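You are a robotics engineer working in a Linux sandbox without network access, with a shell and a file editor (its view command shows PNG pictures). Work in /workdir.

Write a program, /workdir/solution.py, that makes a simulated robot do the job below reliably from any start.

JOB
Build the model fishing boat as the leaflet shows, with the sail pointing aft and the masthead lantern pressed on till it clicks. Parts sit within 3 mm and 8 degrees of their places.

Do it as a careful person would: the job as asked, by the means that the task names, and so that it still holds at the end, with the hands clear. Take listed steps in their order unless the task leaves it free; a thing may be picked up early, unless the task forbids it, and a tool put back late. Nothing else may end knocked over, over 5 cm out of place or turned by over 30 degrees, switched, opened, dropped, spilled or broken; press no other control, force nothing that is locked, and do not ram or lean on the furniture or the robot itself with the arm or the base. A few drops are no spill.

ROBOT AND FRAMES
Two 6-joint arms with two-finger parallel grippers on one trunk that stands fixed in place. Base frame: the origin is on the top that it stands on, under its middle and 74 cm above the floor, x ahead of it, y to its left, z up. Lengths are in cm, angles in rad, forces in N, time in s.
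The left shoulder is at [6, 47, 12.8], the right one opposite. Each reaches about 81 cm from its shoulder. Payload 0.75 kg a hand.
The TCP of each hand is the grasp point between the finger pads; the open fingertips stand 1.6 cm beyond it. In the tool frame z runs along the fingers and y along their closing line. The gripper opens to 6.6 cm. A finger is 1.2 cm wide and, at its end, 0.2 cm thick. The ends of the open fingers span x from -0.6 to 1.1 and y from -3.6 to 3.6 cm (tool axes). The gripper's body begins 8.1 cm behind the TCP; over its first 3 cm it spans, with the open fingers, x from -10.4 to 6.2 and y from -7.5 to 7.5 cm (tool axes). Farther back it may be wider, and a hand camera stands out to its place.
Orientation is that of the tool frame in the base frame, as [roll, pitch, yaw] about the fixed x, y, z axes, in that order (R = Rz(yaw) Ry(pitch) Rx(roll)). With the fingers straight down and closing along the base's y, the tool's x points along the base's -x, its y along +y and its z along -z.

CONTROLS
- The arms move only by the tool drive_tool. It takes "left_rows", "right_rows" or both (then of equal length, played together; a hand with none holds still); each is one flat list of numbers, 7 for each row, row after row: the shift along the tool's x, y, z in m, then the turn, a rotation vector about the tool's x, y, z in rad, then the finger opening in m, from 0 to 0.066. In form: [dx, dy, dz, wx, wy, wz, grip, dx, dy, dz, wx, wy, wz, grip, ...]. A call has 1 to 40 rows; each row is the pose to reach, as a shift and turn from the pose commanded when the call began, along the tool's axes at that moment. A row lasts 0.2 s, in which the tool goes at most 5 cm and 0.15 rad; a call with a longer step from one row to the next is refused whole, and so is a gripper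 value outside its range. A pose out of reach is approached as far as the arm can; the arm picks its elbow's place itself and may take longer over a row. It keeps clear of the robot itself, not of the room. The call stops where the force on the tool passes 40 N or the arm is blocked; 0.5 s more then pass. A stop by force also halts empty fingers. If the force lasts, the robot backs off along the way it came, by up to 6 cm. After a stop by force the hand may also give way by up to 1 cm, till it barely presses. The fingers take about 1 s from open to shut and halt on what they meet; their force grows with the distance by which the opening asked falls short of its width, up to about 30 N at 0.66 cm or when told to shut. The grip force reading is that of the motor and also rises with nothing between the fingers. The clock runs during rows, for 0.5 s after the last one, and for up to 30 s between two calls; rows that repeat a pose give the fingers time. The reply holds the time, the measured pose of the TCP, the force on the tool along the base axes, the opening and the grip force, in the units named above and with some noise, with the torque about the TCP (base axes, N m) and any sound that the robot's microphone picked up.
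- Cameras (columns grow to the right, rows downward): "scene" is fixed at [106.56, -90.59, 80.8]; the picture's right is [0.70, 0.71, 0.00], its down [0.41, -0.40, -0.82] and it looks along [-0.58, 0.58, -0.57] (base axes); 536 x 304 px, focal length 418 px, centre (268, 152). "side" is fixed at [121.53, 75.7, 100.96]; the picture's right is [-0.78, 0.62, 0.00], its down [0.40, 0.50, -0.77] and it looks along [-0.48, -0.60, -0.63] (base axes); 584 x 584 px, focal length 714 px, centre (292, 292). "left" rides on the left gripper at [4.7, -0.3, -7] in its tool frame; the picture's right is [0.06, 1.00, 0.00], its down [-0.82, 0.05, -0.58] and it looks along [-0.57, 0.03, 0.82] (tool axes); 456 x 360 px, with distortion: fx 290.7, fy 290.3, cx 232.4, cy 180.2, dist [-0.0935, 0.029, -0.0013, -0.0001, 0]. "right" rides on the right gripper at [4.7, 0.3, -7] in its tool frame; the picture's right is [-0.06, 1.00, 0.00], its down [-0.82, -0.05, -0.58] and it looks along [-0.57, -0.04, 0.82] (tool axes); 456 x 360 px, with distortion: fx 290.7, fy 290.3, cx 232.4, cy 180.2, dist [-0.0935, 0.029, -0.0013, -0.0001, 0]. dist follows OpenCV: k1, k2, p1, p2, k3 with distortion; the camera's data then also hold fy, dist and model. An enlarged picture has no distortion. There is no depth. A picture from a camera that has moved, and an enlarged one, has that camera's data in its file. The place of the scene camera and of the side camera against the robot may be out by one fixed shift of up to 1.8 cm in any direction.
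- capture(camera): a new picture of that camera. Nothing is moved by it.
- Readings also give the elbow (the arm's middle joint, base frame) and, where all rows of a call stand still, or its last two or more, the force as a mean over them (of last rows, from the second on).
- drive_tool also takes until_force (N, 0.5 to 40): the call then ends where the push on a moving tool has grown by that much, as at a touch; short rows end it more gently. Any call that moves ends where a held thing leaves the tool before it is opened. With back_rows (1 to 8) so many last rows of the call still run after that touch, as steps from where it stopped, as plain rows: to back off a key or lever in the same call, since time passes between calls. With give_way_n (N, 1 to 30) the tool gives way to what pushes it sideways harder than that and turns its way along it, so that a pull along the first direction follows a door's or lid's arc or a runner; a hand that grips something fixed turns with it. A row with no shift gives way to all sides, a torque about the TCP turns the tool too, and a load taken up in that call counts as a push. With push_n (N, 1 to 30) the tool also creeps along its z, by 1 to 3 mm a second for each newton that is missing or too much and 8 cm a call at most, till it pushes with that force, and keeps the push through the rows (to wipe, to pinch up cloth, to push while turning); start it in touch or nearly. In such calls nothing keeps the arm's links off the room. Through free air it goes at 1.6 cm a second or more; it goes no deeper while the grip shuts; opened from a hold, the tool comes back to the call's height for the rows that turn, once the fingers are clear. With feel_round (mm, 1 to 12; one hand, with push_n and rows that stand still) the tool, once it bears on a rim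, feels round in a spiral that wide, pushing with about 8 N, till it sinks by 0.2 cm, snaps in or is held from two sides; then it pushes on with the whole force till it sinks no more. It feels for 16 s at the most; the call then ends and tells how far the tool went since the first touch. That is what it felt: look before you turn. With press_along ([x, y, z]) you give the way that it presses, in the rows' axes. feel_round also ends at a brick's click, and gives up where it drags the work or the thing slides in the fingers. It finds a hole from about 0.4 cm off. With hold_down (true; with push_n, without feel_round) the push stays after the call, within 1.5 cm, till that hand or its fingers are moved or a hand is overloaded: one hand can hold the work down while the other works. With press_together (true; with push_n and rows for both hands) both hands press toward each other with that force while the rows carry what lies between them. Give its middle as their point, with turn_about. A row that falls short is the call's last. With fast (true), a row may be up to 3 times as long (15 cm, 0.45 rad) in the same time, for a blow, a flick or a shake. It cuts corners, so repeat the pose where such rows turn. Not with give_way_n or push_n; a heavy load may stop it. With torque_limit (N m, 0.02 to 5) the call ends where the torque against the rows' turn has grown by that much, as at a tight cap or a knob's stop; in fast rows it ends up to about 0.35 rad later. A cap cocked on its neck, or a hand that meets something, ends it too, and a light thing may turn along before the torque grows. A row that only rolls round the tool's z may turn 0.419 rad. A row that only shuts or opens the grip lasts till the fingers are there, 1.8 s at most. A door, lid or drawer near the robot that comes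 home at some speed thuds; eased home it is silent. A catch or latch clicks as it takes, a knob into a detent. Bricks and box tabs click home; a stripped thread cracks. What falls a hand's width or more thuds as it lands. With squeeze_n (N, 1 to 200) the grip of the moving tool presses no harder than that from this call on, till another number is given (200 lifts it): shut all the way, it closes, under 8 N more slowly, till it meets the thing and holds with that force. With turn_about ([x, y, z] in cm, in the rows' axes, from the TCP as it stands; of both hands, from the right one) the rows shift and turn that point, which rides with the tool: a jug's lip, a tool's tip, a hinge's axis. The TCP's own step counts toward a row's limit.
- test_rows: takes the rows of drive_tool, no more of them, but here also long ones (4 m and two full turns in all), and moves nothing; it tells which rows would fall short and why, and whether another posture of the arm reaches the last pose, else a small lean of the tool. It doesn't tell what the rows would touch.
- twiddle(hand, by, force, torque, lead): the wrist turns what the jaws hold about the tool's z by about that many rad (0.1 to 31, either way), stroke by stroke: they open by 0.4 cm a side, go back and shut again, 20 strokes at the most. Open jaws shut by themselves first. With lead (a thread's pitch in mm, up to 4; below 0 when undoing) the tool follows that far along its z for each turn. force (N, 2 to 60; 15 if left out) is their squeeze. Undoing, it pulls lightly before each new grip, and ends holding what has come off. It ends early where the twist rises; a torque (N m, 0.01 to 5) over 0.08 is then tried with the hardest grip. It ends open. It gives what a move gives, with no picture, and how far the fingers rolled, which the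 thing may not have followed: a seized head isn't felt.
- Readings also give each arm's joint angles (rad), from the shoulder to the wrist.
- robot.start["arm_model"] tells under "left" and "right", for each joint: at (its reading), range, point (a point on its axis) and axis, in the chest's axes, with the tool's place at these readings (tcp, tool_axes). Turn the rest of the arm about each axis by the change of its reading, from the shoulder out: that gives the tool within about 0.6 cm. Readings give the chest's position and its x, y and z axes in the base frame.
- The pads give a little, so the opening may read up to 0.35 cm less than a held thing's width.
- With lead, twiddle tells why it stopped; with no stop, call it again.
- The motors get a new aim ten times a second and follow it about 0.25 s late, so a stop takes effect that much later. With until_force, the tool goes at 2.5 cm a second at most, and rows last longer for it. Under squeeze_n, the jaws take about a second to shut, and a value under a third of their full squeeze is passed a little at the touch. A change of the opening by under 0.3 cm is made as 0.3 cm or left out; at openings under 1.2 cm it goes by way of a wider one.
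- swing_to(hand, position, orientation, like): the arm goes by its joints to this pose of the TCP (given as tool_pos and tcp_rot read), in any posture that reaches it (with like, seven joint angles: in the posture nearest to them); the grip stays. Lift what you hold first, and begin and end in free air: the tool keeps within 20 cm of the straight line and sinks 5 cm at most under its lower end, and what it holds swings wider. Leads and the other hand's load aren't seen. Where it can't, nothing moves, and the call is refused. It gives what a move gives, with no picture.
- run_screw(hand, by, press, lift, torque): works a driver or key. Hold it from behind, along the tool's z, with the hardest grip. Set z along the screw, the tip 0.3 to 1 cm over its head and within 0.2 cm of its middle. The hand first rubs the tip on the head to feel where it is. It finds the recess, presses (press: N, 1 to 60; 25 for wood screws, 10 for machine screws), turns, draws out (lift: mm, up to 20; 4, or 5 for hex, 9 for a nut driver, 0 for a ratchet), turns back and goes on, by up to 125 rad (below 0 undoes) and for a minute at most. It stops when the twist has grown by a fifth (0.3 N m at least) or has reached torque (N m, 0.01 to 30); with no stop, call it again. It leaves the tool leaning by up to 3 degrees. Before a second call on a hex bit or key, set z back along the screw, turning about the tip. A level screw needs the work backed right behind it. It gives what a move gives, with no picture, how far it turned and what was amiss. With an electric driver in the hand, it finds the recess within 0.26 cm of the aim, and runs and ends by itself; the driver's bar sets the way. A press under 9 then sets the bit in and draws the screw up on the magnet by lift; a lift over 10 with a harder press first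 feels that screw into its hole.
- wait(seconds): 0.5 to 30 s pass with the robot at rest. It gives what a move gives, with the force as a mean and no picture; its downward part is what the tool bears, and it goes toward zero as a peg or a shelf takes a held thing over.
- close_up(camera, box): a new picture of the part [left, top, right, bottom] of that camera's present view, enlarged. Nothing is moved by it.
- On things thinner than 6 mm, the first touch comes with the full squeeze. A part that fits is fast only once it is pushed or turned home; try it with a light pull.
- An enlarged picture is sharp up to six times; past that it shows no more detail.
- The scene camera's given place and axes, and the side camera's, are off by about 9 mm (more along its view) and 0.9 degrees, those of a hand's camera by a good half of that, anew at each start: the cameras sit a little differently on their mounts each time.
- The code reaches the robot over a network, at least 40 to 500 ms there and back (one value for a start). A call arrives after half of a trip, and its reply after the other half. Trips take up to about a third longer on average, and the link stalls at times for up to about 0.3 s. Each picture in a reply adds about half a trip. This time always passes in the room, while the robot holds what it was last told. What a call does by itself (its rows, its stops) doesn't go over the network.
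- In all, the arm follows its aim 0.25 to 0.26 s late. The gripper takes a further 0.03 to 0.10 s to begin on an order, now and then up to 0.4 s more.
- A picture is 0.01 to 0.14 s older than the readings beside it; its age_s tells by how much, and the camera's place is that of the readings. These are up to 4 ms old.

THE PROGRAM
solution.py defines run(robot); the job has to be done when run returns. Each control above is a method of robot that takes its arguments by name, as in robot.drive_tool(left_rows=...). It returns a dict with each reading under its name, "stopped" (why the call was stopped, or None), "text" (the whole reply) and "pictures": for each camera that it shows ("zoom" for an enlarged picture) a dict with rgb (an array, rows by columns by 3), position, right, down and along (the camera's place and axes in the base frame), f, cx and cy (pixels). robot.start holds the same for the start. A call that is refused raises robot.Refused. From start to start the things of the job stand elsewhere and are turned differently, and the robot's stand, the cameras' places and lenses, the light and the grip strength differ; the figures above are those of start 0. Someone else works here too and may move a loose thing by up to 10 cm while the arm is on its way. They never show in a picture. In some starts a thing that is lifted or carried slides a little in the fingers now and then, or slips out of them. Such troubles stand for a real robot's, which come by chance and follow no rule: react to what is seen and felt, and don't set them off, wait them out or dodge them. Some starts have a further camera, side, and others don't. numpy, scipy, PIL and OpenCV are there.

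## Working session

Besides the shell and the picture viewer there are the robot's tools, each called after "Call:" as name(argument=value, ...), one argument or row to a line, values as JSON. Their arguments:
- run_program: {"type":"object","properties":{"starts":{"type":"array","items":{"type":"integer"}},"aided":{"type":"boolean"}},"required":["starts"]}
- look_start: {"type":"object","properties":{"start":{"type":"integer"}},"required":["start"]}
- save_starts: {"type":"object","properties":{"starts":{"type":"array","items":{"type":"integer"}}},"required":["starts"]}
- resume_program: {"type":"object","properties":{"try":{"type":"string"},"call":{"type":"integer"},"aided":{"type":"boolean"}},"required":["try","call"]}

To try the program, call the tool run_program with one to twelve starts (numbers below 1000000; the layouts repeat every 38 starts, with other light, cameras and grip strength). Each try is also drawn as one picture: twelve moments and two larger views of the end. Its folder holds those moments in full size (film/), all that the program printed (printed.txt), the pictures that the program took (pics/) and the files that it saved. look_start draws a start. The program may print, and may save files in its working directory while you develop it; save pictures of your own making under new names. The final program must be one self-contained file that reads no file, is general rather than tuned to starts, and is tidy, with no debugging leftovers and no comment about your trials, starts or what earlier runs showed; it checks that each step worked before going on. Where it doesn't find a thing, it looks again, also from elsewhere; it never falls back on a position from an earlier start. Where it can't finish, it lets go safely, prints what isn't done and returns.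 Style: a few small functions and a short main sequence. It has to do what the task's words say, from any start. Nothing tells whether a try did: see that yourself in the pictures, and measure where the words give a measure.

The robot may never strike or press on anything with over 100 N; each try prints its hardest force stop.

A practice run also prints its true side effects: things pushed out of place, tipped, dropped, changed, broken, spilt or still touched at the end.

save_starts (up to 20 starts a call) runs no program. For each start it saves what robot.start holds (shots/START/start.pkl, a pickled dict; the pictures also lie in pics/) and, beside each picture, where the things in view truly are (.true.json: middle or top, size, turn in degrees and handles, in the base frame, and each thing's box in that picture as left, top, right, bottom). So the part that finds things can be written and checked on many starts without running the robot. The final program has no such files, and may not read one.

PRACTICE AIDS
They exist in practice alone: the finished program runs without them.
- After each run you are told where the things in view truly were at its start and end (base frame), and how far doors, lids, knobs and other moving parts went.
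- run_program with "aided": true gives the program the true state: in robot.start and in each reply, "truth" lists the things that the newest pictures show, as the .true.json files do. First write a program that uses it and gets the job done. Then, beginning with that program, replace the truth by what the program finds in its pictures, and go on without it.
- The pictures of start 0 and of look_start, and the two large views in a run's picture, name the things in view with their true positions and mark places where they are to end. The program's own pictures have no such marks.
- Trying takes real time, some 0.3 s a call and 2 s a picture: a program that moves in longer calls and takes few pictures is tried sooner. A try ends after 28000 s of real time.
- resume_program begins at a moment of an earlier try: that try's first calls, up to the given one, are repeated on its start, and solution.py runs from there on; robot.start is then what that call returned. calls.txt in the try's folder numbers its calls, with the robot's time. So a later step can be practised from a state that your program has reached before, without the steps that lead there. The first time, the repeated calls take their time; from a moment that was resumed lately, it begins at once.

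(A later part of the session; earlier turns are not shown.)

```bash
cd /workdir && ls && wc -l src/*.py dev/hook.py && cat mk.sh && cat src/a_head.py src/b_shape.py src/c_models.py
```

```text
dev
mk.sh
old
pics
runs
shots
solution.py
src
start0
tmp
   59 src/a_head.py
  118 src/b_shape.py
  158 src/c_models.py
  304 src/d_fit.py
  193 src/e_arm.py
  177 src/f_bench.py
  206 src/g_plan.py
  105 src/h_look.py
  290 src/i_work.py
   56 dev/hook.py
 1666 total
#!/bin/bash
cd /workdir; cat src/*.py dev/hook.py > solution.py; [ -n "$1" ] && echo "_UNTIL = '$1'" >> solution.py; python -c "import ast;ast.parse(open('solution.py').read())"
"""Builds the model fishing boat.

Every part is found by fitting a solid model of it to the edges in camera pictures. The same fit,
over several cameras at once, measures a held part against its seat while the arm lines it up.
Lengths are in cm; poses are 4 x 4 matrices in the base frame unless stated otherwise.
"""
import functools
import itertools

import cv2
import numpy as np
from scipy.optimize import least_squares
from scipy.spatial.transform import Rotation

inv, norm = np.linalg.inv, np.linalg.norm


# ---------------------------------------------------------------- poses

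def pose(shift=(0, 0, 0), turn=(0, 0, 0)):
    T = np.eye(4)
    T[:3, :3] = cv2.Rodrigues(np.array(turn, float))[0]
    T[:3, 3] = shift
    return T


def at(x=0.0, y=0.0, z=0.0, yaw=0.0):
    return pose((x, y, z), (0, 0, np.radians(yaw)))


def turn_of(T):
    return Rotation.from_matrix(T[:3, :3]).as_rotvec()


def difference(A, B):
    """The shift and turn that take pose B to pose A."""
    return np.r_[A[:3, 3] - B[:3, 3], turn_of(A @ inv(B))]


def yaw_of(T):
    return np.degrees(np.arctan2(T[1, 0], T[0, 0]))


def tilt_of(T):
    return np.degrees(np.arccos(np.clip(T[2, 2], -1, 1)))


def apply(T, points):
    return np.asarray(points, float) @ T[:3, :3].T + T[:3, 3]


def carried(poses, points):
    """The points as each of several poses places them."""
    return points @ poses[:, :3, :3].swapaxes(1, 2) + poses[:, None, :3, 3]


def unit(v):
    return v / (norm(v, axis=-1, keepdims=True) + 1e-12)


# ---------------------------------------------------------------- solid models

SIDES = 24
NOTHING = (1e3, -1, -1, -1, 0, 0, 0)


def loft(lower, upper, colour, outlined=True):
    """A convex solid between two rings of corners that run anticlockwise."""
    return [(np.array(lower, float), np.array(upper, float), colour, outlined)]


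def ring(outline, z):
    return [(x, y, z) for x, y in outline]


def block(length, width, z0, z1, colour, x=0.0, y=0.0, outlined=True):
    corners = [(x + i * length / 2, y + j * width / 2) for i, j in ((1, 1), (-1, 1), (-1, -1), (1, -1))]
    return loft(ring(corners, z0), ring(corners, z1), colour, outlined)


def lathe(profile, colour, x=0.0, y=0.0):
    """A turned solid from its (radius, height) profile."""
    angles = np.arange(SIDES) * 2 * np.pi / SIDES
    rings = [ring(zip(x + r * np.cos(angles), y + r * np.sin(angles)), z) for r, z in profile]
    return [solid for pair in zip(rings, rings[1:]) for solid in loft(*pair, colour)]


def rod(radius, z0, z1, colour, x=0.0, y=0.0, bevel=0.0):
    top = [(radius, z1 - bevel), (radius - bevel, z1)] if bevel else [(radius, z1)]
    return lathe([(radius, z0)] + top, colour, x, y)


def moved(solids, T):
    return [(apply(T, lower), apply(T, upper), *rest) for lower, upper, *rest in solids]


class Shape:
    """Convex solids and thin dark lines, prepared for ray casting and for tracing their edges."""

    def __init__(self, solids, lines=()):
        self.recipe = solids
        self.planes = np.tile([0.0, 0, 0, 1], (len(solids), SIDES + 2, 1))
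        self.colours = np.array([solid[2] for solid in solids], float)
        self.solids = corners = [np.vstack(solid[:2]) for solid in solids]
        self.corners = np.vstack(corners)
        self.middle = (self.corners.min(0) + self.corners.max(0)) / 2
        self.top = self.corners[:, 2].max()
        self.radius = norm(self.corners - self.middle, axis=1).max()
        self.centres = np.array([c.mean(0) for c in corners])
        self.radii = np.array([norm(c - c.mean(0), axis=1).max() for c in corners])
        edges = [(a, b, (0, 0, 1), (0, 0, 1), (1, 1, 0)) for a, b in lines]
        for k, (lower, upper, _, outlined) in enumerate(solids):
            next_lower, next_upper = np.roll(lower, -1, 0), np.roll(upper, -1, 0)
            sides = unit(np.cross(next_upper - lower, upper - next_lower))
            caps = -unit(np.cross(lower, next_lower).sum(0)), unit(np.cross(upper, next_upper).sum(0))
            normals = np.vstack([sides, *caps])
            self.planes[k, :len(normals)] = np.c_[normals, (corners[k] @ normals.T).max(0)]
            for i in range(len(sides) if outlined else 0):
                for a, b, other in ((lower[i], next_lower[i], caps[0]), (upper[i], next_upper[i], caps[1]),
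                                    (lower[i], upper[i], sides[i - 1])):
                    edges.append((a, b, sides[i], other, (sides[i] @ other < 0.8, 0, 0)))
        self.starts, self.ends, self.faces_a, self.faces_b, flags = np.array(edges, float).reshape(-1, 5, 3).swapaxes(0, 1)
        self.sharp, self.is_line = flags[:, 0] > 0, flags[:, 1] > 0

    def samples(self):
        """Points spread along the edges."""
        points = np.linspace(self.starts, self.ends, 12).reshape(-1, 3)
        return points[np.unique(np.round(points / 0.8), axis=0, return_index=True)[1]]

    def cast(self, origin, rays):
        """Distance, colour and surface normal where each ray first meets the shape."""
        towards = self.centres - origin
        ray, solid = np.nonzero((towards ** 2).sum(1) - (rays @ towards.T) ** 2 < self.radii ** 2)
        planes = self.planes[solid]
        slope = (planes[:, :, :3] @ rays[ray][:, :, None])[:, :, 0] + 1e-12
        reach = (self.planes[:, :, 3] - self.planes[:, :, :3] @ origin)[solid] / slope
        entries = np.where(slope < 0, reach, -np.inf)
        entry = entries.max(1)
        hits = np.flatnonzero((entry > 0) & (entry < np.where(slope > 0, reach, np.inf).min(1)))
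        hits = hits[np.argsort(-entry[hits])]
        found = np.tile(NOTHING, (len(rays), 1))
        found[ray[hits]] = np.c_[entry[hits], self.colours[solid[hits]], planes[hits, entries[hits].argmax(1), :3]]
        return found

    def distance(self, points, within):
        """How far each point is from the shape, counted up to within."""
        point, solid = np.nonzero(norm(points[:, None] - self.centres, axis=2) < self.radii + within)
        planes = self.planes[solid]
        found = np.full(len(points), float(within))
        np.minimum.at(found, point, ((planes[:, :, :3] @ points[point][:, :, None])[:, :, 0] - planes[:, :, 3]).max(1))
        return found


class Body:
    """Anything with a pose, on its own or riding on a parent: a part, a hand, a camera."""

    def __init__(self, name, shape=None, local=None, parent=None):
        self.name, self.shape, self.local, self.parent = name, shape, local, parent

    @property
    def pose(self):
        return self.parent.pose @ self.local if self.parent else self.local

    @property
    def place(self):
        return self.pose[:3, 3]

    @property
    def middle(self):
        return apply(self.pose, self.shape.middle)

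    def chain(self):
        return [self] + (self.parent.chain() if self.parent else [])

    def ride_on(self, parent):
        self.local, self.parent = inv(parent.pose) @ self.pose if parent else self.pose, parent


# ---------------------------------------------------------------- the kit

WOOD, DECK, TABLE, BROWN = (140, 100, 65), (150, 118, 78), (130, 102, 78), (45, 30, 20)
WHITE, CREAM, BRASS, DARK = (168, 162, 156), (160, 143, 100), (90, 60, 8), (22, 21, 21)
RED, GREEN, YELLOW, BLUE = (124, 22, 8), (10, 92, 35), (135, 95, 4), (35, 60, 92)
ORANGE, RUST, TEAL = (165, 70, 25), (100, 40, 13), (55, 88, 85)
DECK_Z, TRAY_Z = 6.2, 0.5


def on_wall(solids, yaw, distance):
    """Stands solids that were drawn flat on the upright wall that faces -y, turned by yaw."""
    return moved(solids, at(yaw=yaw) @ at(y=-distance) @ pose(turn=(np.pi / 2, 0, 0)))


def hull_shape():
    side = [(-15.5, 2.58), (-14.82, 3.59), (-13.09, 4.48), (-10.15, 5.09), (-4.04, 5.5), (2.98, 5.4),
            (7.46, 4.71), (10.83, 3.58), (13.42, 2.08), (15.5, 0.22)]
    rail, z = np.array([(x, -y) for x, y in side] + side[::-1]), DECK_Z
    keel, waterline = ring(rail * (0.75, 0.3), 1.5), ring(rail * (0.9, 0.8), z - 3)
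    solids = (block(24.83, 8.33, 0, 1.2, DARK) + loft(keel, waterline, BROWN, False)
              + loft(waterline, ring(rail, z - 0.1), TEAL, False) + loft(ring(rail, z - 0.1), ring(rail, z), DECK, False)
              + block(1.62, 1.62, z, z + 1.75, BRASS, -13.4) + block(1, 1, z, z + 1.754, DARK, -13.4)
              + rod(0.945, z, z + 1.73, BRASS, 7.4) + rod(0.6, z, z + 1.734, DARK, 7.4))
    for x, radius, height in ((-9.9, 0.39, 1.6), (-5.8, 0.295, 6.05), (-3.2, 0.295, 6.05), (11.49, 0.28, 1.05)):
        solids += rod(radius, z, z + height, WOOD, x, bevel=0.1)
    for k in (-1, 1):
        solids += block(0.37, 4.44, z, z + 0.75, BROWN, 2.4 + k * 1.54) + block(3.45, 0.37, z, z + 0.75, BROWN, 2.4, k * 2.035)
    for a, b in zip(rail, np.roll(rail, 1, 0)):
        heading = np.degrees(np.arctan2(*(b - a)[::-1]))
        solids += moved(rod(0.195, 0, norm(b - a), WHITE), at(*a, z, heading) @ pose(turn=(0, np.pi / 2, 0)))
    seams = [(-15.2, 15), (-15.2, 13.7), (-15.2, 12.2), (-14.4, 10.3), (-12, 7)]
    return Shape(solids, [[(x, 1.1 * k, z + 0.005) for x in seams[abs(k)]] for k in range(-4, 5)])


def tray_shape():
    centres = np.repeat([(8.9, 11.9), (-8.9, 11.9), (-8.9, -11.9), (8.9, -11.9)], 4, axis=0)
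    angles = (np.arange(4)[:, None] + np.linspace(0, 1, 4)).ravel() * np.pi / 2
    outer, inner = (centres + r * np.c_[np.cos(angles), np.sin(angles)] for r in (1.09, 0.69))
    solids = loft(ring(outer, 0), ring(outer, TRAY_Z - 0.01), TEAL, False)
    for i in range(len(outer)):
        piece = [outer[i - 1], outer[i], inner[i], inner[i - 1]]
        solids += loft(ring(piece, TRAY_Z), ring(piece, 1.05), TEAL)
    return Shape(solids)


def leaflet_shape():
    sheet = [[(21 * i, y + j, z) for i, j in ((1, 0.3), (-1, 0.3), (-1, 0), (1, 0))] for y, z in ((-9.55, 0.2), (4.07, 26.35))]
    foot = [(20.5, 9.6, 0), (-20.5, 9.6, 0), (-20.5, -9, 0), (20.5, -9, 0)]
    return Shape(loft(*sheet, WHITE) + loft(foot, np.array(sheet[1]) * (0.97, 1, 0.97), WHITE, False))


def cabin_solids():
    solids = block(6.01, 5.01, 0, 2.35, WHITE)
    for k in (-1, 1):
        solids += rod(0.32, -0.004, 2.354, DARK, 1.3 * k)
        solids += on_wall(sum((rod(0.46, 0, 0.015, DARK, x, 1.145) for x in (-1.8, 0, 1.8)), []), 90 + 90 * k, 2.505)
    return solids


def wheelhouse_solids():
    solids = block(4.61, 4.0, 0, 2.76, CREAM)
    for k in (-1, 1):
        solids += rod(0.32, -0.004, 2.764, DARK, 1.3 * k)
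        solids += on_wall(sum((block(0.99, 1.08, 0, 0.03, DARK, x, 1.825) for x in (-1.3, 0, 1.3)), []), 90 + 90 * k, 2.0)
        solids += on_wall(sum((block(1.38, 1.08, 0, 0.03, DARK, x, 1.825) for x in (-0.9, 0.9)), []), 90 * k, 2.305)
    return solids


def roof_solids():
    return (block(6.6, 5.39, 0, 1.14, RED) + rod(0.5, 1.14, 2.28, WOOD, -1.5, bevel=0.1)
            + rod(0.25, 1.14, 2.1, WOOD, 2.1, 1.7, 0.1) + rod(0.25, 1.14, 2.1, WOOD, 2.1, -1.7, 0.1))


def side_lantern_solids(colour):
    return rod(0.705, 0, 0.265, BRASS) + lathe([(0.685, 0.265), (0.685, 1.475), (0.39, 1.8)], colour)


def lifebuoy_solids():
    return lathe([(1.3, 0), (1.5, 0.19), (1.5, 0.81), (1.3, 1.0)], ORANGE) + rod(0.62, -0.004, 1.004, ORANGE)


def funnel_solids():
    return rod(1.2, 0, 5.16, YELLOW) + rod(1.212, 3.99, 5.05, DARK) + rod(0.94, 5, 5.164, DARK)


def sail_solids():
    cloth = [(-0.4, 3.25), (-0.4, 9.44), (-3.0, 8.0), (-5.19, 3.65)]
    return (block(1, 1, 0, 1.8, WOOD) + rod(0.605, 1.8, 11.15, WOOD, bevel=0.12)
            + on_wall(loft(ring(cloth, -0.18), ring(cloth, 0.18), RUST), 0, 0))


def hatch_solids():
    return (block(2.55, 3.55, 0, 0.73, BROWN) + block(3.56, 4.54, 0.73, 1.76, BLUE)
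            + block(0.4, 4.6, 1.76, 1.86, BLUE, -1) + block(0.4, 4.6, 1.76, 1.86, BLUE, 1))


def capstan_solids():
    return lathe([(1.195, 0), (1.195, 1.32), (0.9, 1.6), (0.9, 1.9), (1.195, 2.18), (1.1, 2.6)], DARK)


def foremast_solids():
    return rod(0.605, 0, 8.1, WOOD, bevel=0.05) + rod(0.35, 8.1, 11.95, WOOD, bevel=0.15)


def barrel_solids():
    return rod(1.31, 0, 1.33, WHITE) + rod(1.32, 0.5, 0.86, BLUE) + rod(0.37, -0.004, 1.334, DARK)


def masthead_solids():
    return lathe([(0.805, 0), (0.805, 1.45), (0.33, 2.05)], BRASS) + rod(0.815, 0.46, 1.29, CREAM)


class Part(Body):
    """A part of the boat.

    It belongs at seat on the body named carrier and slides down by travel to get there. It looks
    the same after a turn by period degrees (0: round). The fingertips take it at one of heights,
    across widths (along its y, then along its x)."""

    def __init__(self, name, solids, carrier, seat, travel, period, heights, widths):
        super().__init__(name, Shape(solids))
        self.carrier, self.seat, self.travel, self.period = carrier, at(*seat), travel, period
        self.heights, self.widths = heights, widths
        self.alike = [at(yaw=yaw) for yaw in range(0, 360, period or 12)]
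        self.needs_click = name == "masthead lantern"


def kit():
    """The parts in the leaflet's order. The hull's x points to the bow and its y to port."""
    return [
        Part("cabin", cabin_solids(), "hull", (-4.5, 0, DECK_Z), 6.1, 180, (1.1,), (5.0, 6.0)),
        Part("wheelhouse", wheelhouse_solids(), "hull", (-4.5, 0, 8.6), 3.7, 180, (1.3,), (4.0, 4.6)),
        Part("roof", roof_solids(), "hull", (-4.5, 0, 11.4), 0.9, 360, (0.6,), (5.4,)),
        Part("red lantern", side_lantern_solids(RED), "roof", (2.1, 1.7, 1.2), 0.9, 0, (0.9,), (1.4,)),
        Part("green lantern", side_lantern_solids(GREEN), "roof", (2.1, -1.7, 1.2), 0.9, 0, (0.9,), (1.4,)),
        Part("lifebuoy", lifebuoy_solids(), "roof", (-1.5, 0, 1.2), 1.1, 0, (0.5,), (3.0,)),
        Part("funnel", funnel_solids(), "hull", (-9.9, 0, DECK_Z), 1.6, 0, (3.2, 4.2), (2.4,)),
        Part("sail", sail_solids(), "hull", (-13.4, 0, DECK_Z), 1.8, 360, (10.1,), (1.2,)),
        Part("hatch cover", hatch_solids(), "hull", (2.4, 0, 6.3), 0.7, 180, (1.25,), (4.6, 3.6)),
        Part("capstan", capstan_solids(), "hull", (11.5, 0, DECK_Z), 1.1, 0, (0.9,), (2.4,)),
        Part("foremast", foremast_solids(), "hull", (7.4, 0, DECK_Z), 1.8, 0, (6.8,), (1.2,)),
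        Part("barrel", barrel_solids(), "foremast", (0, 0, 8.05), 3.95, 0, (0.65,), (2.6,)),
        Part("masthead lantern", masthead_solids(), "foremast", (0, 0, 11.15), 0.85, 0, (0.7,), (1.6,)),
    ]


def hand_shape(opening):
    """The gripper in the tool frame. Only the ends of the fingers are exact enough to be traced."""
    solids = block(4.4, 15, -12, -7.6, DARK, outlined=False) + block(5.6, 4.8, -14.5, -9, DARK, -7.6, outlined=False)
    solids += block(6, 6, -22, -12, DARK, outlined=False)
    for k in (1, -1):
        root, middle, tip = ([(x, k * (opening / 2 + y), z) for x, y in ((x1, y1), (x0, y1), (x0, y0), (x1, y0))][::k]
                             for x0, x1, y0, y1, z in ((-2.9, 2.9, 0.85, 2.7, -6.8), (-2.02, 1.82, 0.52, 2.44, -3.5),
                                                       (-0.135, 0.846, 0.0, 0.14, 1.59)))
        solids += loft(root, middle, DARK, False) + loft(middle, tip, DARK)
    return Shape(solids)
```

```bash
cd /workdir && cat src/d_fit.py src/e_arm.py
```

```text
# ---------------------------------------------------------------- fitting models to pictures

def camera_pose(picture):
    T = pose(picture["position"])
    T[:3, :3] = Rotation.from_matrix(np.array([picture[k] for k in ("right", "down", "along")]).T).as_matrix()
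    return T


def tone(rgb):
    """Log brightness, scaled down, and two log hue ratios: differences of these hardly depend on the light."""
    return np.log(np.asarray(rgb, np.float32) + 20) @ np.float32([[0.2, 0.7, 0.4], [0.2, -0.7, 0.4], [0.2, 0, -0.8]])


class View:
    """A picture and the camera that took it."""

    def __init__(self, picture, camera):
        self.camera = camera
        self.rgb = picture["rgb"].astype(np.float32)
        self.size = np.array(self.rgb.shape[1::-1])
        self.focal = np.array([picture["f"], picture.get("fy", picture["f"])])
        self.centre = np.array([picture["cx"], picture["cy"]]) - 0.5
        self.lens = np.array(picture.get("dist", np.zeros(5)))

    def project(self, points):
        p = apply(inv(self.camera.pose), points)
        x, y = p[..., 0] / np.maximum(p[..., 2], 0.3), p[..., 1] / np.maximum(p[..., 2], 0.3)
        k1, k2, p1, p2, k3 = self.lens
        r2 = np.minimum(x * x + y * y, 1.5)
        radial = 1 + r2 * (k1 + r2 * (k2 + r2 * k3))
        bent = (x * radial + 2 * p1 * x * y + p2 * (r2 + 2 * x * x), y * radial + p1 * (r2 + 2 * y * y) + 2 * p2 * x * y)
        return np.stack(bent, -1) * self.focal + self.centre

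    def scale(self, points):
        """Pixels to the centimetre at these points."""
        return self.focal[0] / norm(points - self.camera.place, axis=-1)

    def shows(self, pixels, border=3):
        return ((pixels > border) & (pixels < self.size - 1 - border)).all(-1)

    def may_show(self, body):
        x, y, z = apply(inv(self.camera.pose), body.middle)
        low, high = -1.1 * self.centre / self.focal, 1.1 * (self.size - self.centre) / self.focal
        low, high = np.minimum(low, low / 1.1), np.maximum(high, high / 1.1)
        return bool(((low * z - (x, y)) / np.hypot(1, low) < body.shape.radius).all()
                    and (((x, y) - high * z) / np.hypot(1, high) < body.shape.radius).all())

    def colours(self, pixels):
        return cv2.remap(self.rgb, pixels.astype(np.float32), None, cv2.INTER_LINEAR, borderMode=cv2.BORDER_REPLICATE)

    def coarse(self, shrink):
        """The picture made smaller, and its edges as vectors of twice their normal's angle."""
        small = cv2.resize(self.rgb, None, fx=1 / shrink, fy=1 / shrink, interpolation=cv2.INTER_AREA)
        smooth = cv2.GaussianBlur(small, (0, 0), 0.7)
        gx, gy = [cv2.Sobel(smooth, -1, *order) / 8 for order in ((1, 0), (0, 1))]
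        energy = (gx * gx + gy * gy).sum(2) + (0.04 * (smooth.mean(2) + 40)) ** 2
        return small, np.dstack([(gx * gx - gy * gy).sum(2) / energy, 2 * (gx * gy).sum(2) / energy])


def doubled(normals):
    a, b = normals.T
    return np.float32([a * a - b * b, 2 * a * b]).T


def cast(bodies, origin, targets):
    """Distance, colour and normal of what is seen from origin in the direction of each target."""
    rays = unit(targets - origin)
    seen = np.tile(NOTHING, (len(rays), 1))
    for body in bodies:
        T, towards = body.pose, body.middle - origin
        near = np.flatnonzero(towards @ towards - (rays @ towards) ** 2 < body.shape.radius ** 2)
        if len(near):
            hits = body.shape.cast(apply(inv(T), origin), rays[near] @ T[:3, :3])
            nearer = hits[:, 0] < seen[near, 0]
            seen[near[nearer]] = hits[nearer]
    return seen


class Outline:
    """Points along the edges of one body that a view should show, given all bodies around."""

    def __init__(self, view, body, bodies, count):
        self.view, self.body = view, body
        shape, T, eye = body.shape, body.pose, view.camera.place
        to_eye = apply(inv(T), eye) - shape.starts
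        front_a, front_b = (to_eye * shape.faces_a).sum(1) > 0, (to_eye * shape.faces_b).sum(1) > 0
        edges = np.flatnonzero((front_a != front_b) | (front_a & shape.sharp))
        spans = shape.ends - shape.starts
        pixels = view.project(apply(T, shape.starts[edges, None] + np.linspace(0, 1, 9)[:, None] * spans[edges, None]))
        lengths = norm(np.diff(np.clip(pixels, 0, view.size), axis=1), axis=2)
        lengths *= view.shows(pixels[:, 1:]) | view.shows(pixels[:, :-1])
        marks = np.arange(0.5, lengths.sum(), max(3.0, lengths.sum() / count))
        place = np.interp(marks, np.r_[0, np.cumsum(lengths + 1e-9)], np.arange(lengths.size + 1) / 8)
        edge = edges[place.astype(int)]
        points, along = shape.starts[edge] + place[:, None] % 1 * spans[edge], unit(spans[edge])
        world = apply(T, points)
        across = unit(np.cross(world - eye, along @ T[:3, :3].T)) / view.scale(world)[:, None]
        on, plus, minus = np.split(cast(bodies, eye, np.vstack([world, world + 0.3 * across, world - 0.3 * across])), 3)
        contrast = norm(plus[:, 1:4] - minus[:, 1:4], axis=1) > 1
        step = abs(plus[:, 0] - minus[:, 0]) > 0.3 + 4 * norm(across, axis=1)
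        crease = (plus[:, 4:] * minus[:, 4:]).sum(1) < 0.4
        keep = ((on[:, 0] > norm(world - eye, axis=1) - 0.05) & (contrast | step | crease | shape.is_line[edge])
                & view.shows(view.project(world)))
        self.points, self.along, self.is_line = points[keep], along[keep], shape.is_line[edge[keep]]
        change = tone(plus[keep, 1:4]) - tone(minus[keep, 1:4])
        known = (plus[keep, 1] >= 0) & (minus[keep, 1] >= 0) & (norm(change, axis=1) > 0.25)
        self.polarity = unit(change) * known[:, None]
        self.scale = view.scale(world[keep])
        self.support = np.zeros(len(self.points))

    def pixels(self):
        """Where the points fall in the picture, and the edge normals there."""
        pixels, further = self.view.project(apply(self.body.pose, [self.points, self.points + 0.01 * self.along]))
        return pixels, unit(further - pixels)[:, ::-1] * (-1, 1)

    def motion(self, movers):
        """Pixel motion of each point for a small shift and turn of each mover, in its parent's axes."""
        C, world = self.view.camera.pose, apply(self.body.pose, self.points)
        p = apply(inv(C), world)
        gain = (C[:3, :2].T - (p[:, :2] / p[:, 2:])[:, :, None] * C[:3, 2]) * (self.view.focal[0] / p[:, 2])[:, None, None]
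        result = np.zeros((len(p), 2, len(movers), 6))
        for k, mover in enumerate(movers):
            sign = (mover in self.body.chain()) - (mover in self.view.camera.chain())
            if sign:
                axes = sign * (mover.parent.pose[:3, :3] if mover.parent else np.eye(3))
                result[:, :, k, :3] = gain @ axes
                result[:, :, k, 3:] = np.cross((world - mover.place)[:, None], gain) @ axes
        return result.reshape(len(p), 2, 6 * len(movers))

    def match(self, spread):
        """Offset along each normal to the likeliest picture edge within some spreads, and the normals."""
        pixels, normals = self.pixels()
        reach = np.ceil(min(3 * spread.max(), 60)) + 3
        offsets = np.arange(-reach, reach + 0.1, 0.5)
        line = pixels[:, None] + offsets[:, None] * normals[:, None]
        profile = sum(self.view.colours(line + k * normals[:, None, ::-1] * (1, -1)) for k in (-1, 0, 1)) / 3
        grey = cv2.transform(profile, np.full((1, 3), 1 / 3))
        strength = np.where(self.is_line[:, None], 6 * smoothed(smoothed(grey, 1.5, True), 1.5, True),
                            length(smoothed(profile, 1.5, True))) / (smoothed(grey, 4) + 40)
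        change = smoothed(tone(profile), 2.5, True)
        agreement = np.clip(0.3 + 1.5 * (change @ self.polarity[:, :, None])[:, :, 0] / (length(change) + 1e-9), 0, 1)
        agreement[~self.polarity.any(1)] = 1
        left, mid, right = strength[:, :-2], strength[:, 1:-1], strength[:, 2:]
        where = offsets[1:-1] + 0.25 * np.clip((right - left) / np.maximum(2 * mid - left - right, 1e-9), -1, 1)
        clear = np.clip((mid - 0.006) / 0.03, 0, 1) * ((mid > left) & (mid >= right)) * agreement[:, 1:-1]
        odds = clear * np.sqrt(np.maximum(mid, 0) / (mid * clear).max(1, keepdims=True).clip(1e-6))
        odds = odds * np.exp(-0.5 * (where / spread[:, None]) ** 2)
        best = np.arange(len(pixels)), odds.argmax(1)
        self.support = odds[best] / (odds.sum(1) + 0.15)
        return where[best], normals


def smoothed(rows, sigma, slope=False):
    """Each row, or its slope, after Gaussian smoothing."""
    x = np.arange(-int(3.5 * sigma), int(3.5 * sigma) + 1)
    kernel = cv2.getGaussianKernel(len(x), sigma).T * (x / sigma ** 2 if slope else 1)
    return cv2.filter2D(rows, -1, kernel, borderType=cv2.BORDER_REPLICATE)


def length(image):
    return np.sqrt(cv2.transform(image * image, np.ones((1, 3))))


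def trace(views, shown, bodies):
    """The outlines of the shown bodies in each view."""
    outlines = []
    for view in views:
        around = [body for body in bodies if view.may_show(body)]
        outlines += [Outline(view, body, around, 1200 if body.name == "hull" else 300) for body in shown if body in around]
    return [outline for outline in outlines if len(outline.points)]


def nudge(movers, steps):
    for mover, step in zip(movers, steps.reshape(-1, 6)):
        T = pose(turn=step[3:]) @ mover.local
        T[:3, 3] = mover.local[:3, 3] + step[:3]
        mover.local = T


def stiffness(slack):
    return 1 / np.maximum(np.concatenate(list(slack.values())), 1e-5) ** 2


class Fit:
    """Moves bodies until the outlines of the shown ones lie on the pictures' edges.

    slack maps each body that may move to how far it may be out (three shifts, three turns, in its
    parent's axes). spread is how far (cm) the outlines may be off to begin with."""

    def __init__(self, views, shown, bodies, slack, spread, priors=None):
        priors = priors or [body.local for body in slack]
        for spreads in np.split(np.geomspace(spread, 0.02, 12), 2):
            self.outlines = trace(views, shown, bodies)
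            for spread in spreads:
                normal = np.diag(stiffness(slack))
                pull = normal @ np.concatenate([difference(prior, body.local) for body, prior in zip(slack, priors)])
                for outline in self.outlines:
                    blur = np.hypot(0.8, spread * outline.scale)
                    offset, normals = outline.match(blur)
                    rows = (normals[:, None] @ outline.motion(slack))[:, 0]
                    weighted = rows.T * 0.3 * outline.support / blur ** 2
                    normal += weighted @ rows
                    pull += weighted @ offset
                nudge(slack, np.linalg.solve(normal, pull))
        covariance = inv(normal)
        self.covariance = {body: covariance[6 * k:6 * k + 6, 6 * k:6 * k + 6] for k, body in enumerate(slack)}

    def support(self, *bodies):
        """The share of these bodies' outlines (or of all) that lies on edges."""
        shares = [outline.support for outline in self.outlines if not bodies or outline.body in bodies]
        return sum(share.sum() for share in shares) / (sum(map(len, shares)) + 5)

    def refutes(self, body):
        """Whether the body should show well in these views but does not."""
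        return sum(len(o.points) for o in self.outlines if o.body is body) > 60 and self.support(body) < 0.5


def search(view, shown, bodies, slack, reach, rolls=(0,)):
    """Moves bodies roughly into place from a guess that is up to reach pixels, and a roll, out in one view."""
    outlines = trace([view], shown, bodies)
    if not outlines:
        return
    shrink = float(np.clip(reach / 16, 1, 6))
    small, edges = view.coarse(shrink)
    slopes = np.dstack([cv2.Sobel(tone(small), -1, *order) / 8 for order in ((1, 0), (0, 1))])
    r = int(reach / shrink)
    features = np.dstack([slopes / np.sqrt((slopes ** 2).sum(2, keepdims=True) + 0.04 ** 2), edges])
    features = np.pad(features, ((r, r), (r, r), (0, 0)))
    pixels, normals = (np.vstack(part) for part in zip(*(o.pixels() for o in outlines)))
    polarity = np.vstack([o.polarity for o in outlines])
    steps = ~np.concatenate([o.is_line for o in outlines])
    weights = np.float32(np.hstack([normals[:, :1] * polarity, normals[:, 1:] * polarity, doubled(normals) / 2]))
    best, shifts = -np.inf, None
    for roll in rolls:
        rolled = (pixels - pixels.mean(0)) @ at(yaw=roll)[:2, :2].T + pixels.mean(0)
        cells = np.clip((rolled + 0.5) / shrink, 0, np.array(small.shape[1::-1]) - 1).astype(int)
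        score = np.zeros((2 * r + 1, 2 * r + 1), np.float32)
        for (x, y), weight in zip(cells[steps], weights[steps]):
            score += features[y:y + 2 * r + 1, x:x + 2 * r + 1] @ weight
        _, peak, _, cell = cv2.minMaxLoc(score)
        if peak > best:
            best, shifts = peak, rolled + (np.array(cell) - r) * shrink - pixels
    rows = np.vstack([o.motion(slack) for o in outlines]).reshape(shifts.size, -1)
    nudge(slack, np.linalg.solve(np.diag(stiffness(slack)) * len(rows) / 10 + rows.T @ rows, rows.T @ shifts.ravel()))


def likeness(colours, colour):
    return np.exp(-((tone(colours) - tone(colour)) ** 2).sum(-1) / 0.12)


class Scanner:
    """Scores one view for a body standing at each place of a level grid."""

    def __init__(self, view, body, others, centre, reach, step):
        self.view, self.body, self.cells = view, body, 2 * int(reach / step) + 1
        shrink = max(1.0, step * view.scale(centre))
        small, self.edges = view.coarse(shrink)
        self.inside = np.ones(small.shape[:2], np.float32)
        unexplained = self.inside.copy()
        for other in others:
            for corners, colour in zip(other.shape.solids, other.shape.colours):
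                if likeness(body.shape.colours, colour).max() > 0.3:
                    outline = cv2.convexHull(np.int32((view.project(apply(other.pose, corners)) + 0.5) / shrink))
                    cv2.fillConvexPoly(unexplained, outline, 0.4)
        self.likeness = {colour: likeness(small, colour) * unexplained for colour in set(map(tuple, body.shape.colours))}
        lens = np.array([[view.focal[0], 0, view.centre[0] + 0.5 - shrink / 2],
                         [0, view.focal[1], view.centre[1] + 0.5 - shrink / 2], [0, 0, shrink]])
        self.projection = lens @ inv(view.camera.pose)[:3] @ at(-step * (self.cells // 2), -step * (self.cells // 2))
        self.step = step

    def sample(self, image, point):
        """What the image shows of this point of the body, for each place of the grid."""
        warp = np.column_stack([self.projection[:, :2] * self.step, self.projection @ (*point, 1)])
        return cv2.warpPerspective(image, warp, (self.cells, self.cells), flags=cv2.INTER_LINEAR | cv2.WARP_INVERSE_MAP)

    def shares(self):
        """For each place: the shares of matching edges, of matching colours, and of the body in view."""
        view, body = self.view, self.body
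        outline = Outline(view, body, [body], 250 if body.name == "hull" else 100)
        corners = view.project(apply(body.pose, body.shape.corners))
        grid = np.dstack(np.meshgrid(*np.linspace(corners.min(0), corners.max(0), 11)[1:-1].T)).reshape(-1, 2)
        rays = unit(np.c_[(grid - view.centre) / view.focal, np.ones(len(grid))] @ view.camera.pose[:3, :3].T)
        hits = cast([body], view.camera.place, view.camera.place + rays)
        surface = [(view.camera.place + hit[0] * ray, tuple(hit[1:4])) for hit, ray in zip(hits, rays) if hit[1] >= 0]
        steps = ~outline.is_line
        if not steps.any() or not surface:
            return np.zeros((3, self.cells, self.cells))
        edges = zip(apply(body.pose, outline.points[steps]), doubled(outline.pixels()[1][steps]))
        return np.array([sum(cv2.transform(self.sample(self.edges, point), normal[None]) for point, normal in edges) / steps.sum(),
                         sum(self.sample(self.likeness[colour], point) for point, colour in surface) / len(surface),
                         np.mean([self.sample(self.inside, point) for point, _ in surface[::6]], 0)])


def scan(views, body, others, guesses, reach, step):
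    """For each guess, the best pose within a level shift of it: a list of (score, pose), best first."""
    scanners = [Scanner(view, body, others, guesses[0][:3, 3], reach, step) for view in views]
    found = []
    for body.local in guesses:
        edges, colours, seen = sum(scanner.shares() for scanner in scanners)
        _, score, _, cell = cv2.minMaxLoc(np.sqrt(edges.clip(0) * colours) / np.maximum(seen + 0.1, 1))
        found.append((score, at(*(np.array(cell) - len(seen) // 2) * step) @ body.local))
    return sorted(found, key=lambda entry: -entry[0])


# ---------------------------------------------------------------- the arms

UPPER_ARM, FOREARM, WRIST, LIMB_RADIUS = 30.59, 30.0, 19.97, 3.0
JOINT_RANGE = np.array([(-2.9, -1.5, 0.33, -2.6, 0.12, -2.9), (2.9, 1.37, 2.8, 2.6, 2.1, 2.9)])
JOINT_STIFFNESS = np.array([4300, 26500, 22700, 7800, 3700, 1040])  # N cm / rad
FINGERTIPS = np.array([0.4, 0, 1.59])
OPEN = 6.6


class Trouble(Exception):
    """A step did not go as it should."""


def spin(axis, angles):
    T = np.tile(np.eye(4), np.shape(angles) + (1, 1))
    i, j = {"y": (2, 0), "z": (0, 1)}[axis]
    T[..., i, i] = T[..., j, j] = np.cos(angles)
    T[..., j, i], T[..., i, j] = np.sin(angles), -np.sin(angles)
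    return T


def links(joints):
    """Elbow, wrist and tool poses from the shoulder. At all joints zero the arm points straight up."""
    q = np.moveaxis(joints, -1, 0)
    elbow = spin("z", q[0]) @ spin("y", q[1]) @ at(z=UPPER_ARM)
    wrist = elbow @ spin("y", q[2]) @ at(z=FOREARM)
    return elbow, wrist, wrist @ spin("z", q[3]) @ spin("y", q[4]) @ spin("z", q[5]) @ at(z=WRIST)


def joint_angles(tool):
    """The inverse of links, elbow up. For a pose out of reach the arm is stretched out towards it."""
    x, y, z = np.moveaxis(tool[..., :3, 3] - WRIST * tool[..., :3, 2], -1, 0)
    bend = np.arccos(np.clip((x * x + y * y + z * z - UPPER_ARM ** 2 - FOREARM ** 2) / (2 * UPPER_ARM * FOREARM), -1, 0.985))
    waist = np.arctan2(y, x)
    lean = np.arctan2(np.hypot(x, y), z) - np.arctan2(FOREARM * np.sin(bend), UPPER_ARM + FOREARM * np.cos(bend))
    M = spin("y", -lean - bend) @ spin("z", -waist) @ tool
    return np.stack([waist, lean, bend, np.arctan2(M[..., 1, 2], M[..., 0, 2]), np.arccos(M[..., 2, 2].clip(-1, 1)),
                     np.arctan2(M[..., 2, 1], -M[..., 2, 0])], -1)


def pointing(tips, heading, pitch):
    """The tool pose with its fingertips at tips, pitched from straight down towards heading (degrees)."""
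    return at(*tips, heading) @ spin("y", np.radians(180 - pitch)) @ pose(-FINGERTIPS)


class Arm:
    """One arm. It learns how its readings differ from the truth and how far each joint trails its aim."""

    ERRORS = np.array([0.9] * 3 + [0.012] * 3 + [0.015, 0.008, 0.012, 0.05, 0.05, 0.05] + [0.1] * 3 + [0.006] * 3)

    def __init__(self, robot, side):
        self.robot, self.side = robot, side
        self.shoulder = pose(np.add(robot.start["arm_model"][side]["point"][1], robot.start["chest position"]))
        self.errors, self.sightings, self.remainder = np.zeros(18), [], np.eye(4)
        self.rising, self.trim, self.push, self.clicked = np.ones(6, int), np.zeros((2, 6)), 0.0, False
        self.hand, self.load, self.grip, self.opening = Body(side + " hand"), None, OPEN, None
        self.read(robot.start)
        self.aim = self.joints
        self.camera = Body(side, local=inv(self.reading) @ camera_pose(robot.start["pictures"][side]), parent=self.hand)
        self.pinch = Body("pinch", local=pose(FINGERTIPS), parent=self.hand)
        self.home = pointing(self.shoulder[:3, 3] * (1, 1.12, 1) + (26, 0, 12), 0, 10)

    def read(self, reply):
        self.reply = reply
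        self.clicked |= any(sound in str(reply.get("heard")) for sound in ("click", "snap"))
        self.reading = pose(reply[self.side + "_tool_pos"], Rotation.from_euler("xyz", reply[self.side + "_tcp_rot"]).as_rotvec())
        self.joints = joint_angles(inv(self.shoulder) @ self.reading)
        self.hand.local = self.hand_at(self.joints)
        if reply[self.side + "_gripper_width"] != self.opening:
            self.opening = reply[self.side + "_gripper_width"]
            self.hand.shape = hand_shape(self.opening)

    @property
    def held(self):
        """The pose of the load in the hand."""
        return self.pinch.local @ self.load.local

    def heading(self, place):
        return np.degrees(np.arctan2(*(place - self.shoulder[:3, 3])[1::-1]))

    def model(self, joints, errors):
        return self.shoulder @ pose(errors[:3], errors[3:6]) @ links(joints + errors[6:12])[2] @ pose(errors[12:15], errors[15:])

    def hand_at(self, joints):
        return self.model(joints, self.errors) @ self.remainder

    def joints_for(self, hand):
        base = self.shoulder @ pose(self.errors[:3], self.errors[3:6])
        return joint_angles(inv(base) @ hand @ inv(pose(self.errors[12:15], self.errors[15:]) @ self.remainder)) - self.errors[6:12]

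    def limbs(self, joints):
        """Points along the middle of the upper arm, which is cranked backwards, the elbow and the forearm."""
        elbow, wrist, _ = (self.shoulder @ pose(self.errors[:3], self.errors[3:6]) @ link for link in links(joints + self.errors[6:12]))
        upper = np.vstack([np.linspace((-1.8, 0, -21.5), (-5.8, 0, -1.2), 8), (0, 3, 0), (0, -3, 0)])
        return np.hstack([carried(elbow, upper), carried(wrist, np.linspace((0, 0, -FOREARM), (0, 0, 0), 11))])

    def learn(self, covariance):
        """Takes the hand's present pose, which was just fitted to pictures, as a measurement."""
        weight = np.linalg.cholesky(inv(covariance + np.diag([0.06] * 3 + [0.002] * 3) ** 2)).T
        self.sightings = [s for s in self.sightings if norm(s[0] - self.joints) > 0.05] + [(self.joints, self.hand.pose, weight)]
        joints, seen, weights = map(np.array, zip(*self.sightings))

        def misfit(scaled):
            hands = self.model(joints, scaled * self.ERRORS)
            gaps = np.c_[(hands - seen)[:, :3, 3], Rotation.from_matrix((hands @ inv(seen))[:, :3, :3]).as_rotvec()]
            return np.r_[(weights @ gaps[:, :, None]).ravel(), scaled]

        self.errors = least_squares(misfit, self.errors / self.ERRORS, loss="soft_l1", f_scale=2, ftol=1e-3).x * self.ERRORS
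        self.remainder = inv(self.model(self.joints, self.errors)) @ self.hand.pose

    def lags(self, joints):
        """How far each joint's aim has to lie beyond where it is to rest: when falling, and when rising."""
        out = norm(links(joints)[1][:2, 3]) - 50
        return np.array([(-2, -33 - 0.76 * out, -14, -2, -5, -2), (2, -5 - 0.22 * out, -3, 3, 1, 2)]) / 1000 + self.trim

    def lag(self, joints):
        return self.lags(joints)[self.rising, range(6)]

    def jacobian(self, joints, point):
        """Shift and turn of a point of the hand (rows) for each joint's turn (columns)."""
        *moved, still = self.hand_at(joints + 0.001 * np.eye(7, 6)) @ pose(point)
        return np.array([difference(T, still) for T in moved]).T / 0.001

    def follow(self, path, push=None):
        """Drives through these joint positions, one to a row: in free air, or ending with a downward push (N)."""
        aims, farthest = [], self.joints
        for joints, self.push in zip(path, np.linspace(self.push, push or 0, len(path) + 1)[1:]):
            going = abs(joints - farthest) > 0.0025
            self.rising = np.where(going, joints > farthest, self.rising)
            farthest = np.where(going | ((joints > farthest) == self.rising), joints, farthest)
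            aims.append(joints + self.lag(joints) - (self.push and self.push * self.jacobian(joints, FINGERTIPS)[2] / JOINT_STIFFNESS))
        for first in range(0, len(aims), 40):
            self.drive(aims[first:first + 40])
        if push is None:
            self.trim[self.rising, range(6)] += 0.3 * (np.ptp(path, axis=0) > 0.006) * (path[-1] - self.joints).clip(-0.015, 0.015)

    def drive(self, aims):
        """Sends these aims for the joints. The wrist quivers meanwhile, since the arm ignores very small steps."""
        quiver = np.resize([0, 0.014], len(aims))[::-1, None] * np.eye(6)[5]
        steps = inv(links(self.aim)[2]) @ links(aims + quiver)[2]
        rows = [float(value) for step in steps for value in (*step[:3, 3] / 100, *turn_of(step), self.grip / 100)]
        self.read(self.robot.drive_tool(**{self.side + "_rows": rows}))
        self.aim = aims[-1]
        if self.reply["stopped"]:
            self.aim, self.push = self.joints, 0.0
            raise Trouble(self.reply["stopped"].split(";")[0])

    def shift(self, gap, point, rows=3, push=0):
        """Moves a point of the hand a little, leaving the sticky shoulder alone, and pushes down by so much more (N)."""
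        weights, jacobian = 1 / np.array([0.01, 0.01, 0.02, 0.01, 0.01, 0.005]), self.jacobian(self.joints, point)
        effect = weights[:, None] * jacobian
        ease = np.array([0.001, 1e-5, 0.01, 0.01, 0.01, 0.02])
        step = np.linalg.solve(effect.T @ effect + np.diag(ease ** -2), effect.T @ (weights * gap))
        step -= push * jacobian[2] / JOINT_STIFFNESS
        self.push += push
        self.drive(self.aim + step * np.minimum(np.arange(1, rows + 1) / (rows - 2), 1)[:, None])

    def creep(self, hand, point, tolerance):
        """Edges a point of the hand to where this pose has it, going by the readings."""
        for _ in range(8):
            gap = difference(hand @ pose(point), self.hand.pose @ pose(point))
            note("   creep", gap * UNITS)
            if norm(gap[:2]) < tolerance and abs(gap[2]) < 0.13 and abs(gap[5]) < tolerance / 4:
                return
            self.shift(0.6 * gap.clip(-0.6, 0.6), point)

    def glide(self, waypoints, speed=3.0):
        """Joint positions from here through the waypoints, at most speed cm apart, easing in and out."""
        waypoints = np.array([self.joints, *waypoints])
        changes = abs(np.diff(waypoints, axis=0))
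        along = np.r_[0, np.cumsum(np.maximum(norm(changes * (75, 75, 45, 0, 0, 0), axis=1), 28 * changes.sum(1)) + 1e-6)]
        rows = int(np.ceil(along[-1] / speed)) + 3
        pace = np.minimum(np.minimum(np.arange(1, rows + 1) / 2, np.arange(rows, 0, -1) ** 1.5 / 8), 1)
        return np.array([np.interp(np.cumsum(pace) / pace.sum() * along[-1], along, column) for column in waypoints.T]).T

    def move(self, hand, speed=1.0, push=None):
        """Takes the hand to this pose in a straight line."""
        step = difference(hand, self.hand.pose)
        line = [pose(self.hand.place + k * step[:3], k * step[3:]) @ pose(-self.hand.place) @ self.hand.pose for k in np.linspace(0, 1, 7)[1:]]
        path = self.glide(self.joints_for(np.array(line)), speed)
        self.follow([*path, path[-1]], push)

        self.grip = min(opening, OPEN)
        self.drive([self.aim] * 2)

    def swing_home(self):
        """Goes home in a way that leaves no doubt about the arm's aim."""
        self.read(self.robot.swing_to(hand=self.side, position=self.home[:3, 3].tolist(),
                                      orientation=Rotation.from_matrix(self.home[:3, :3]).as_euler("xyz").tolist()))
        self.aim, self.push = joint_angles(inv(self.shoulder) @ self.home), 0.0
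```

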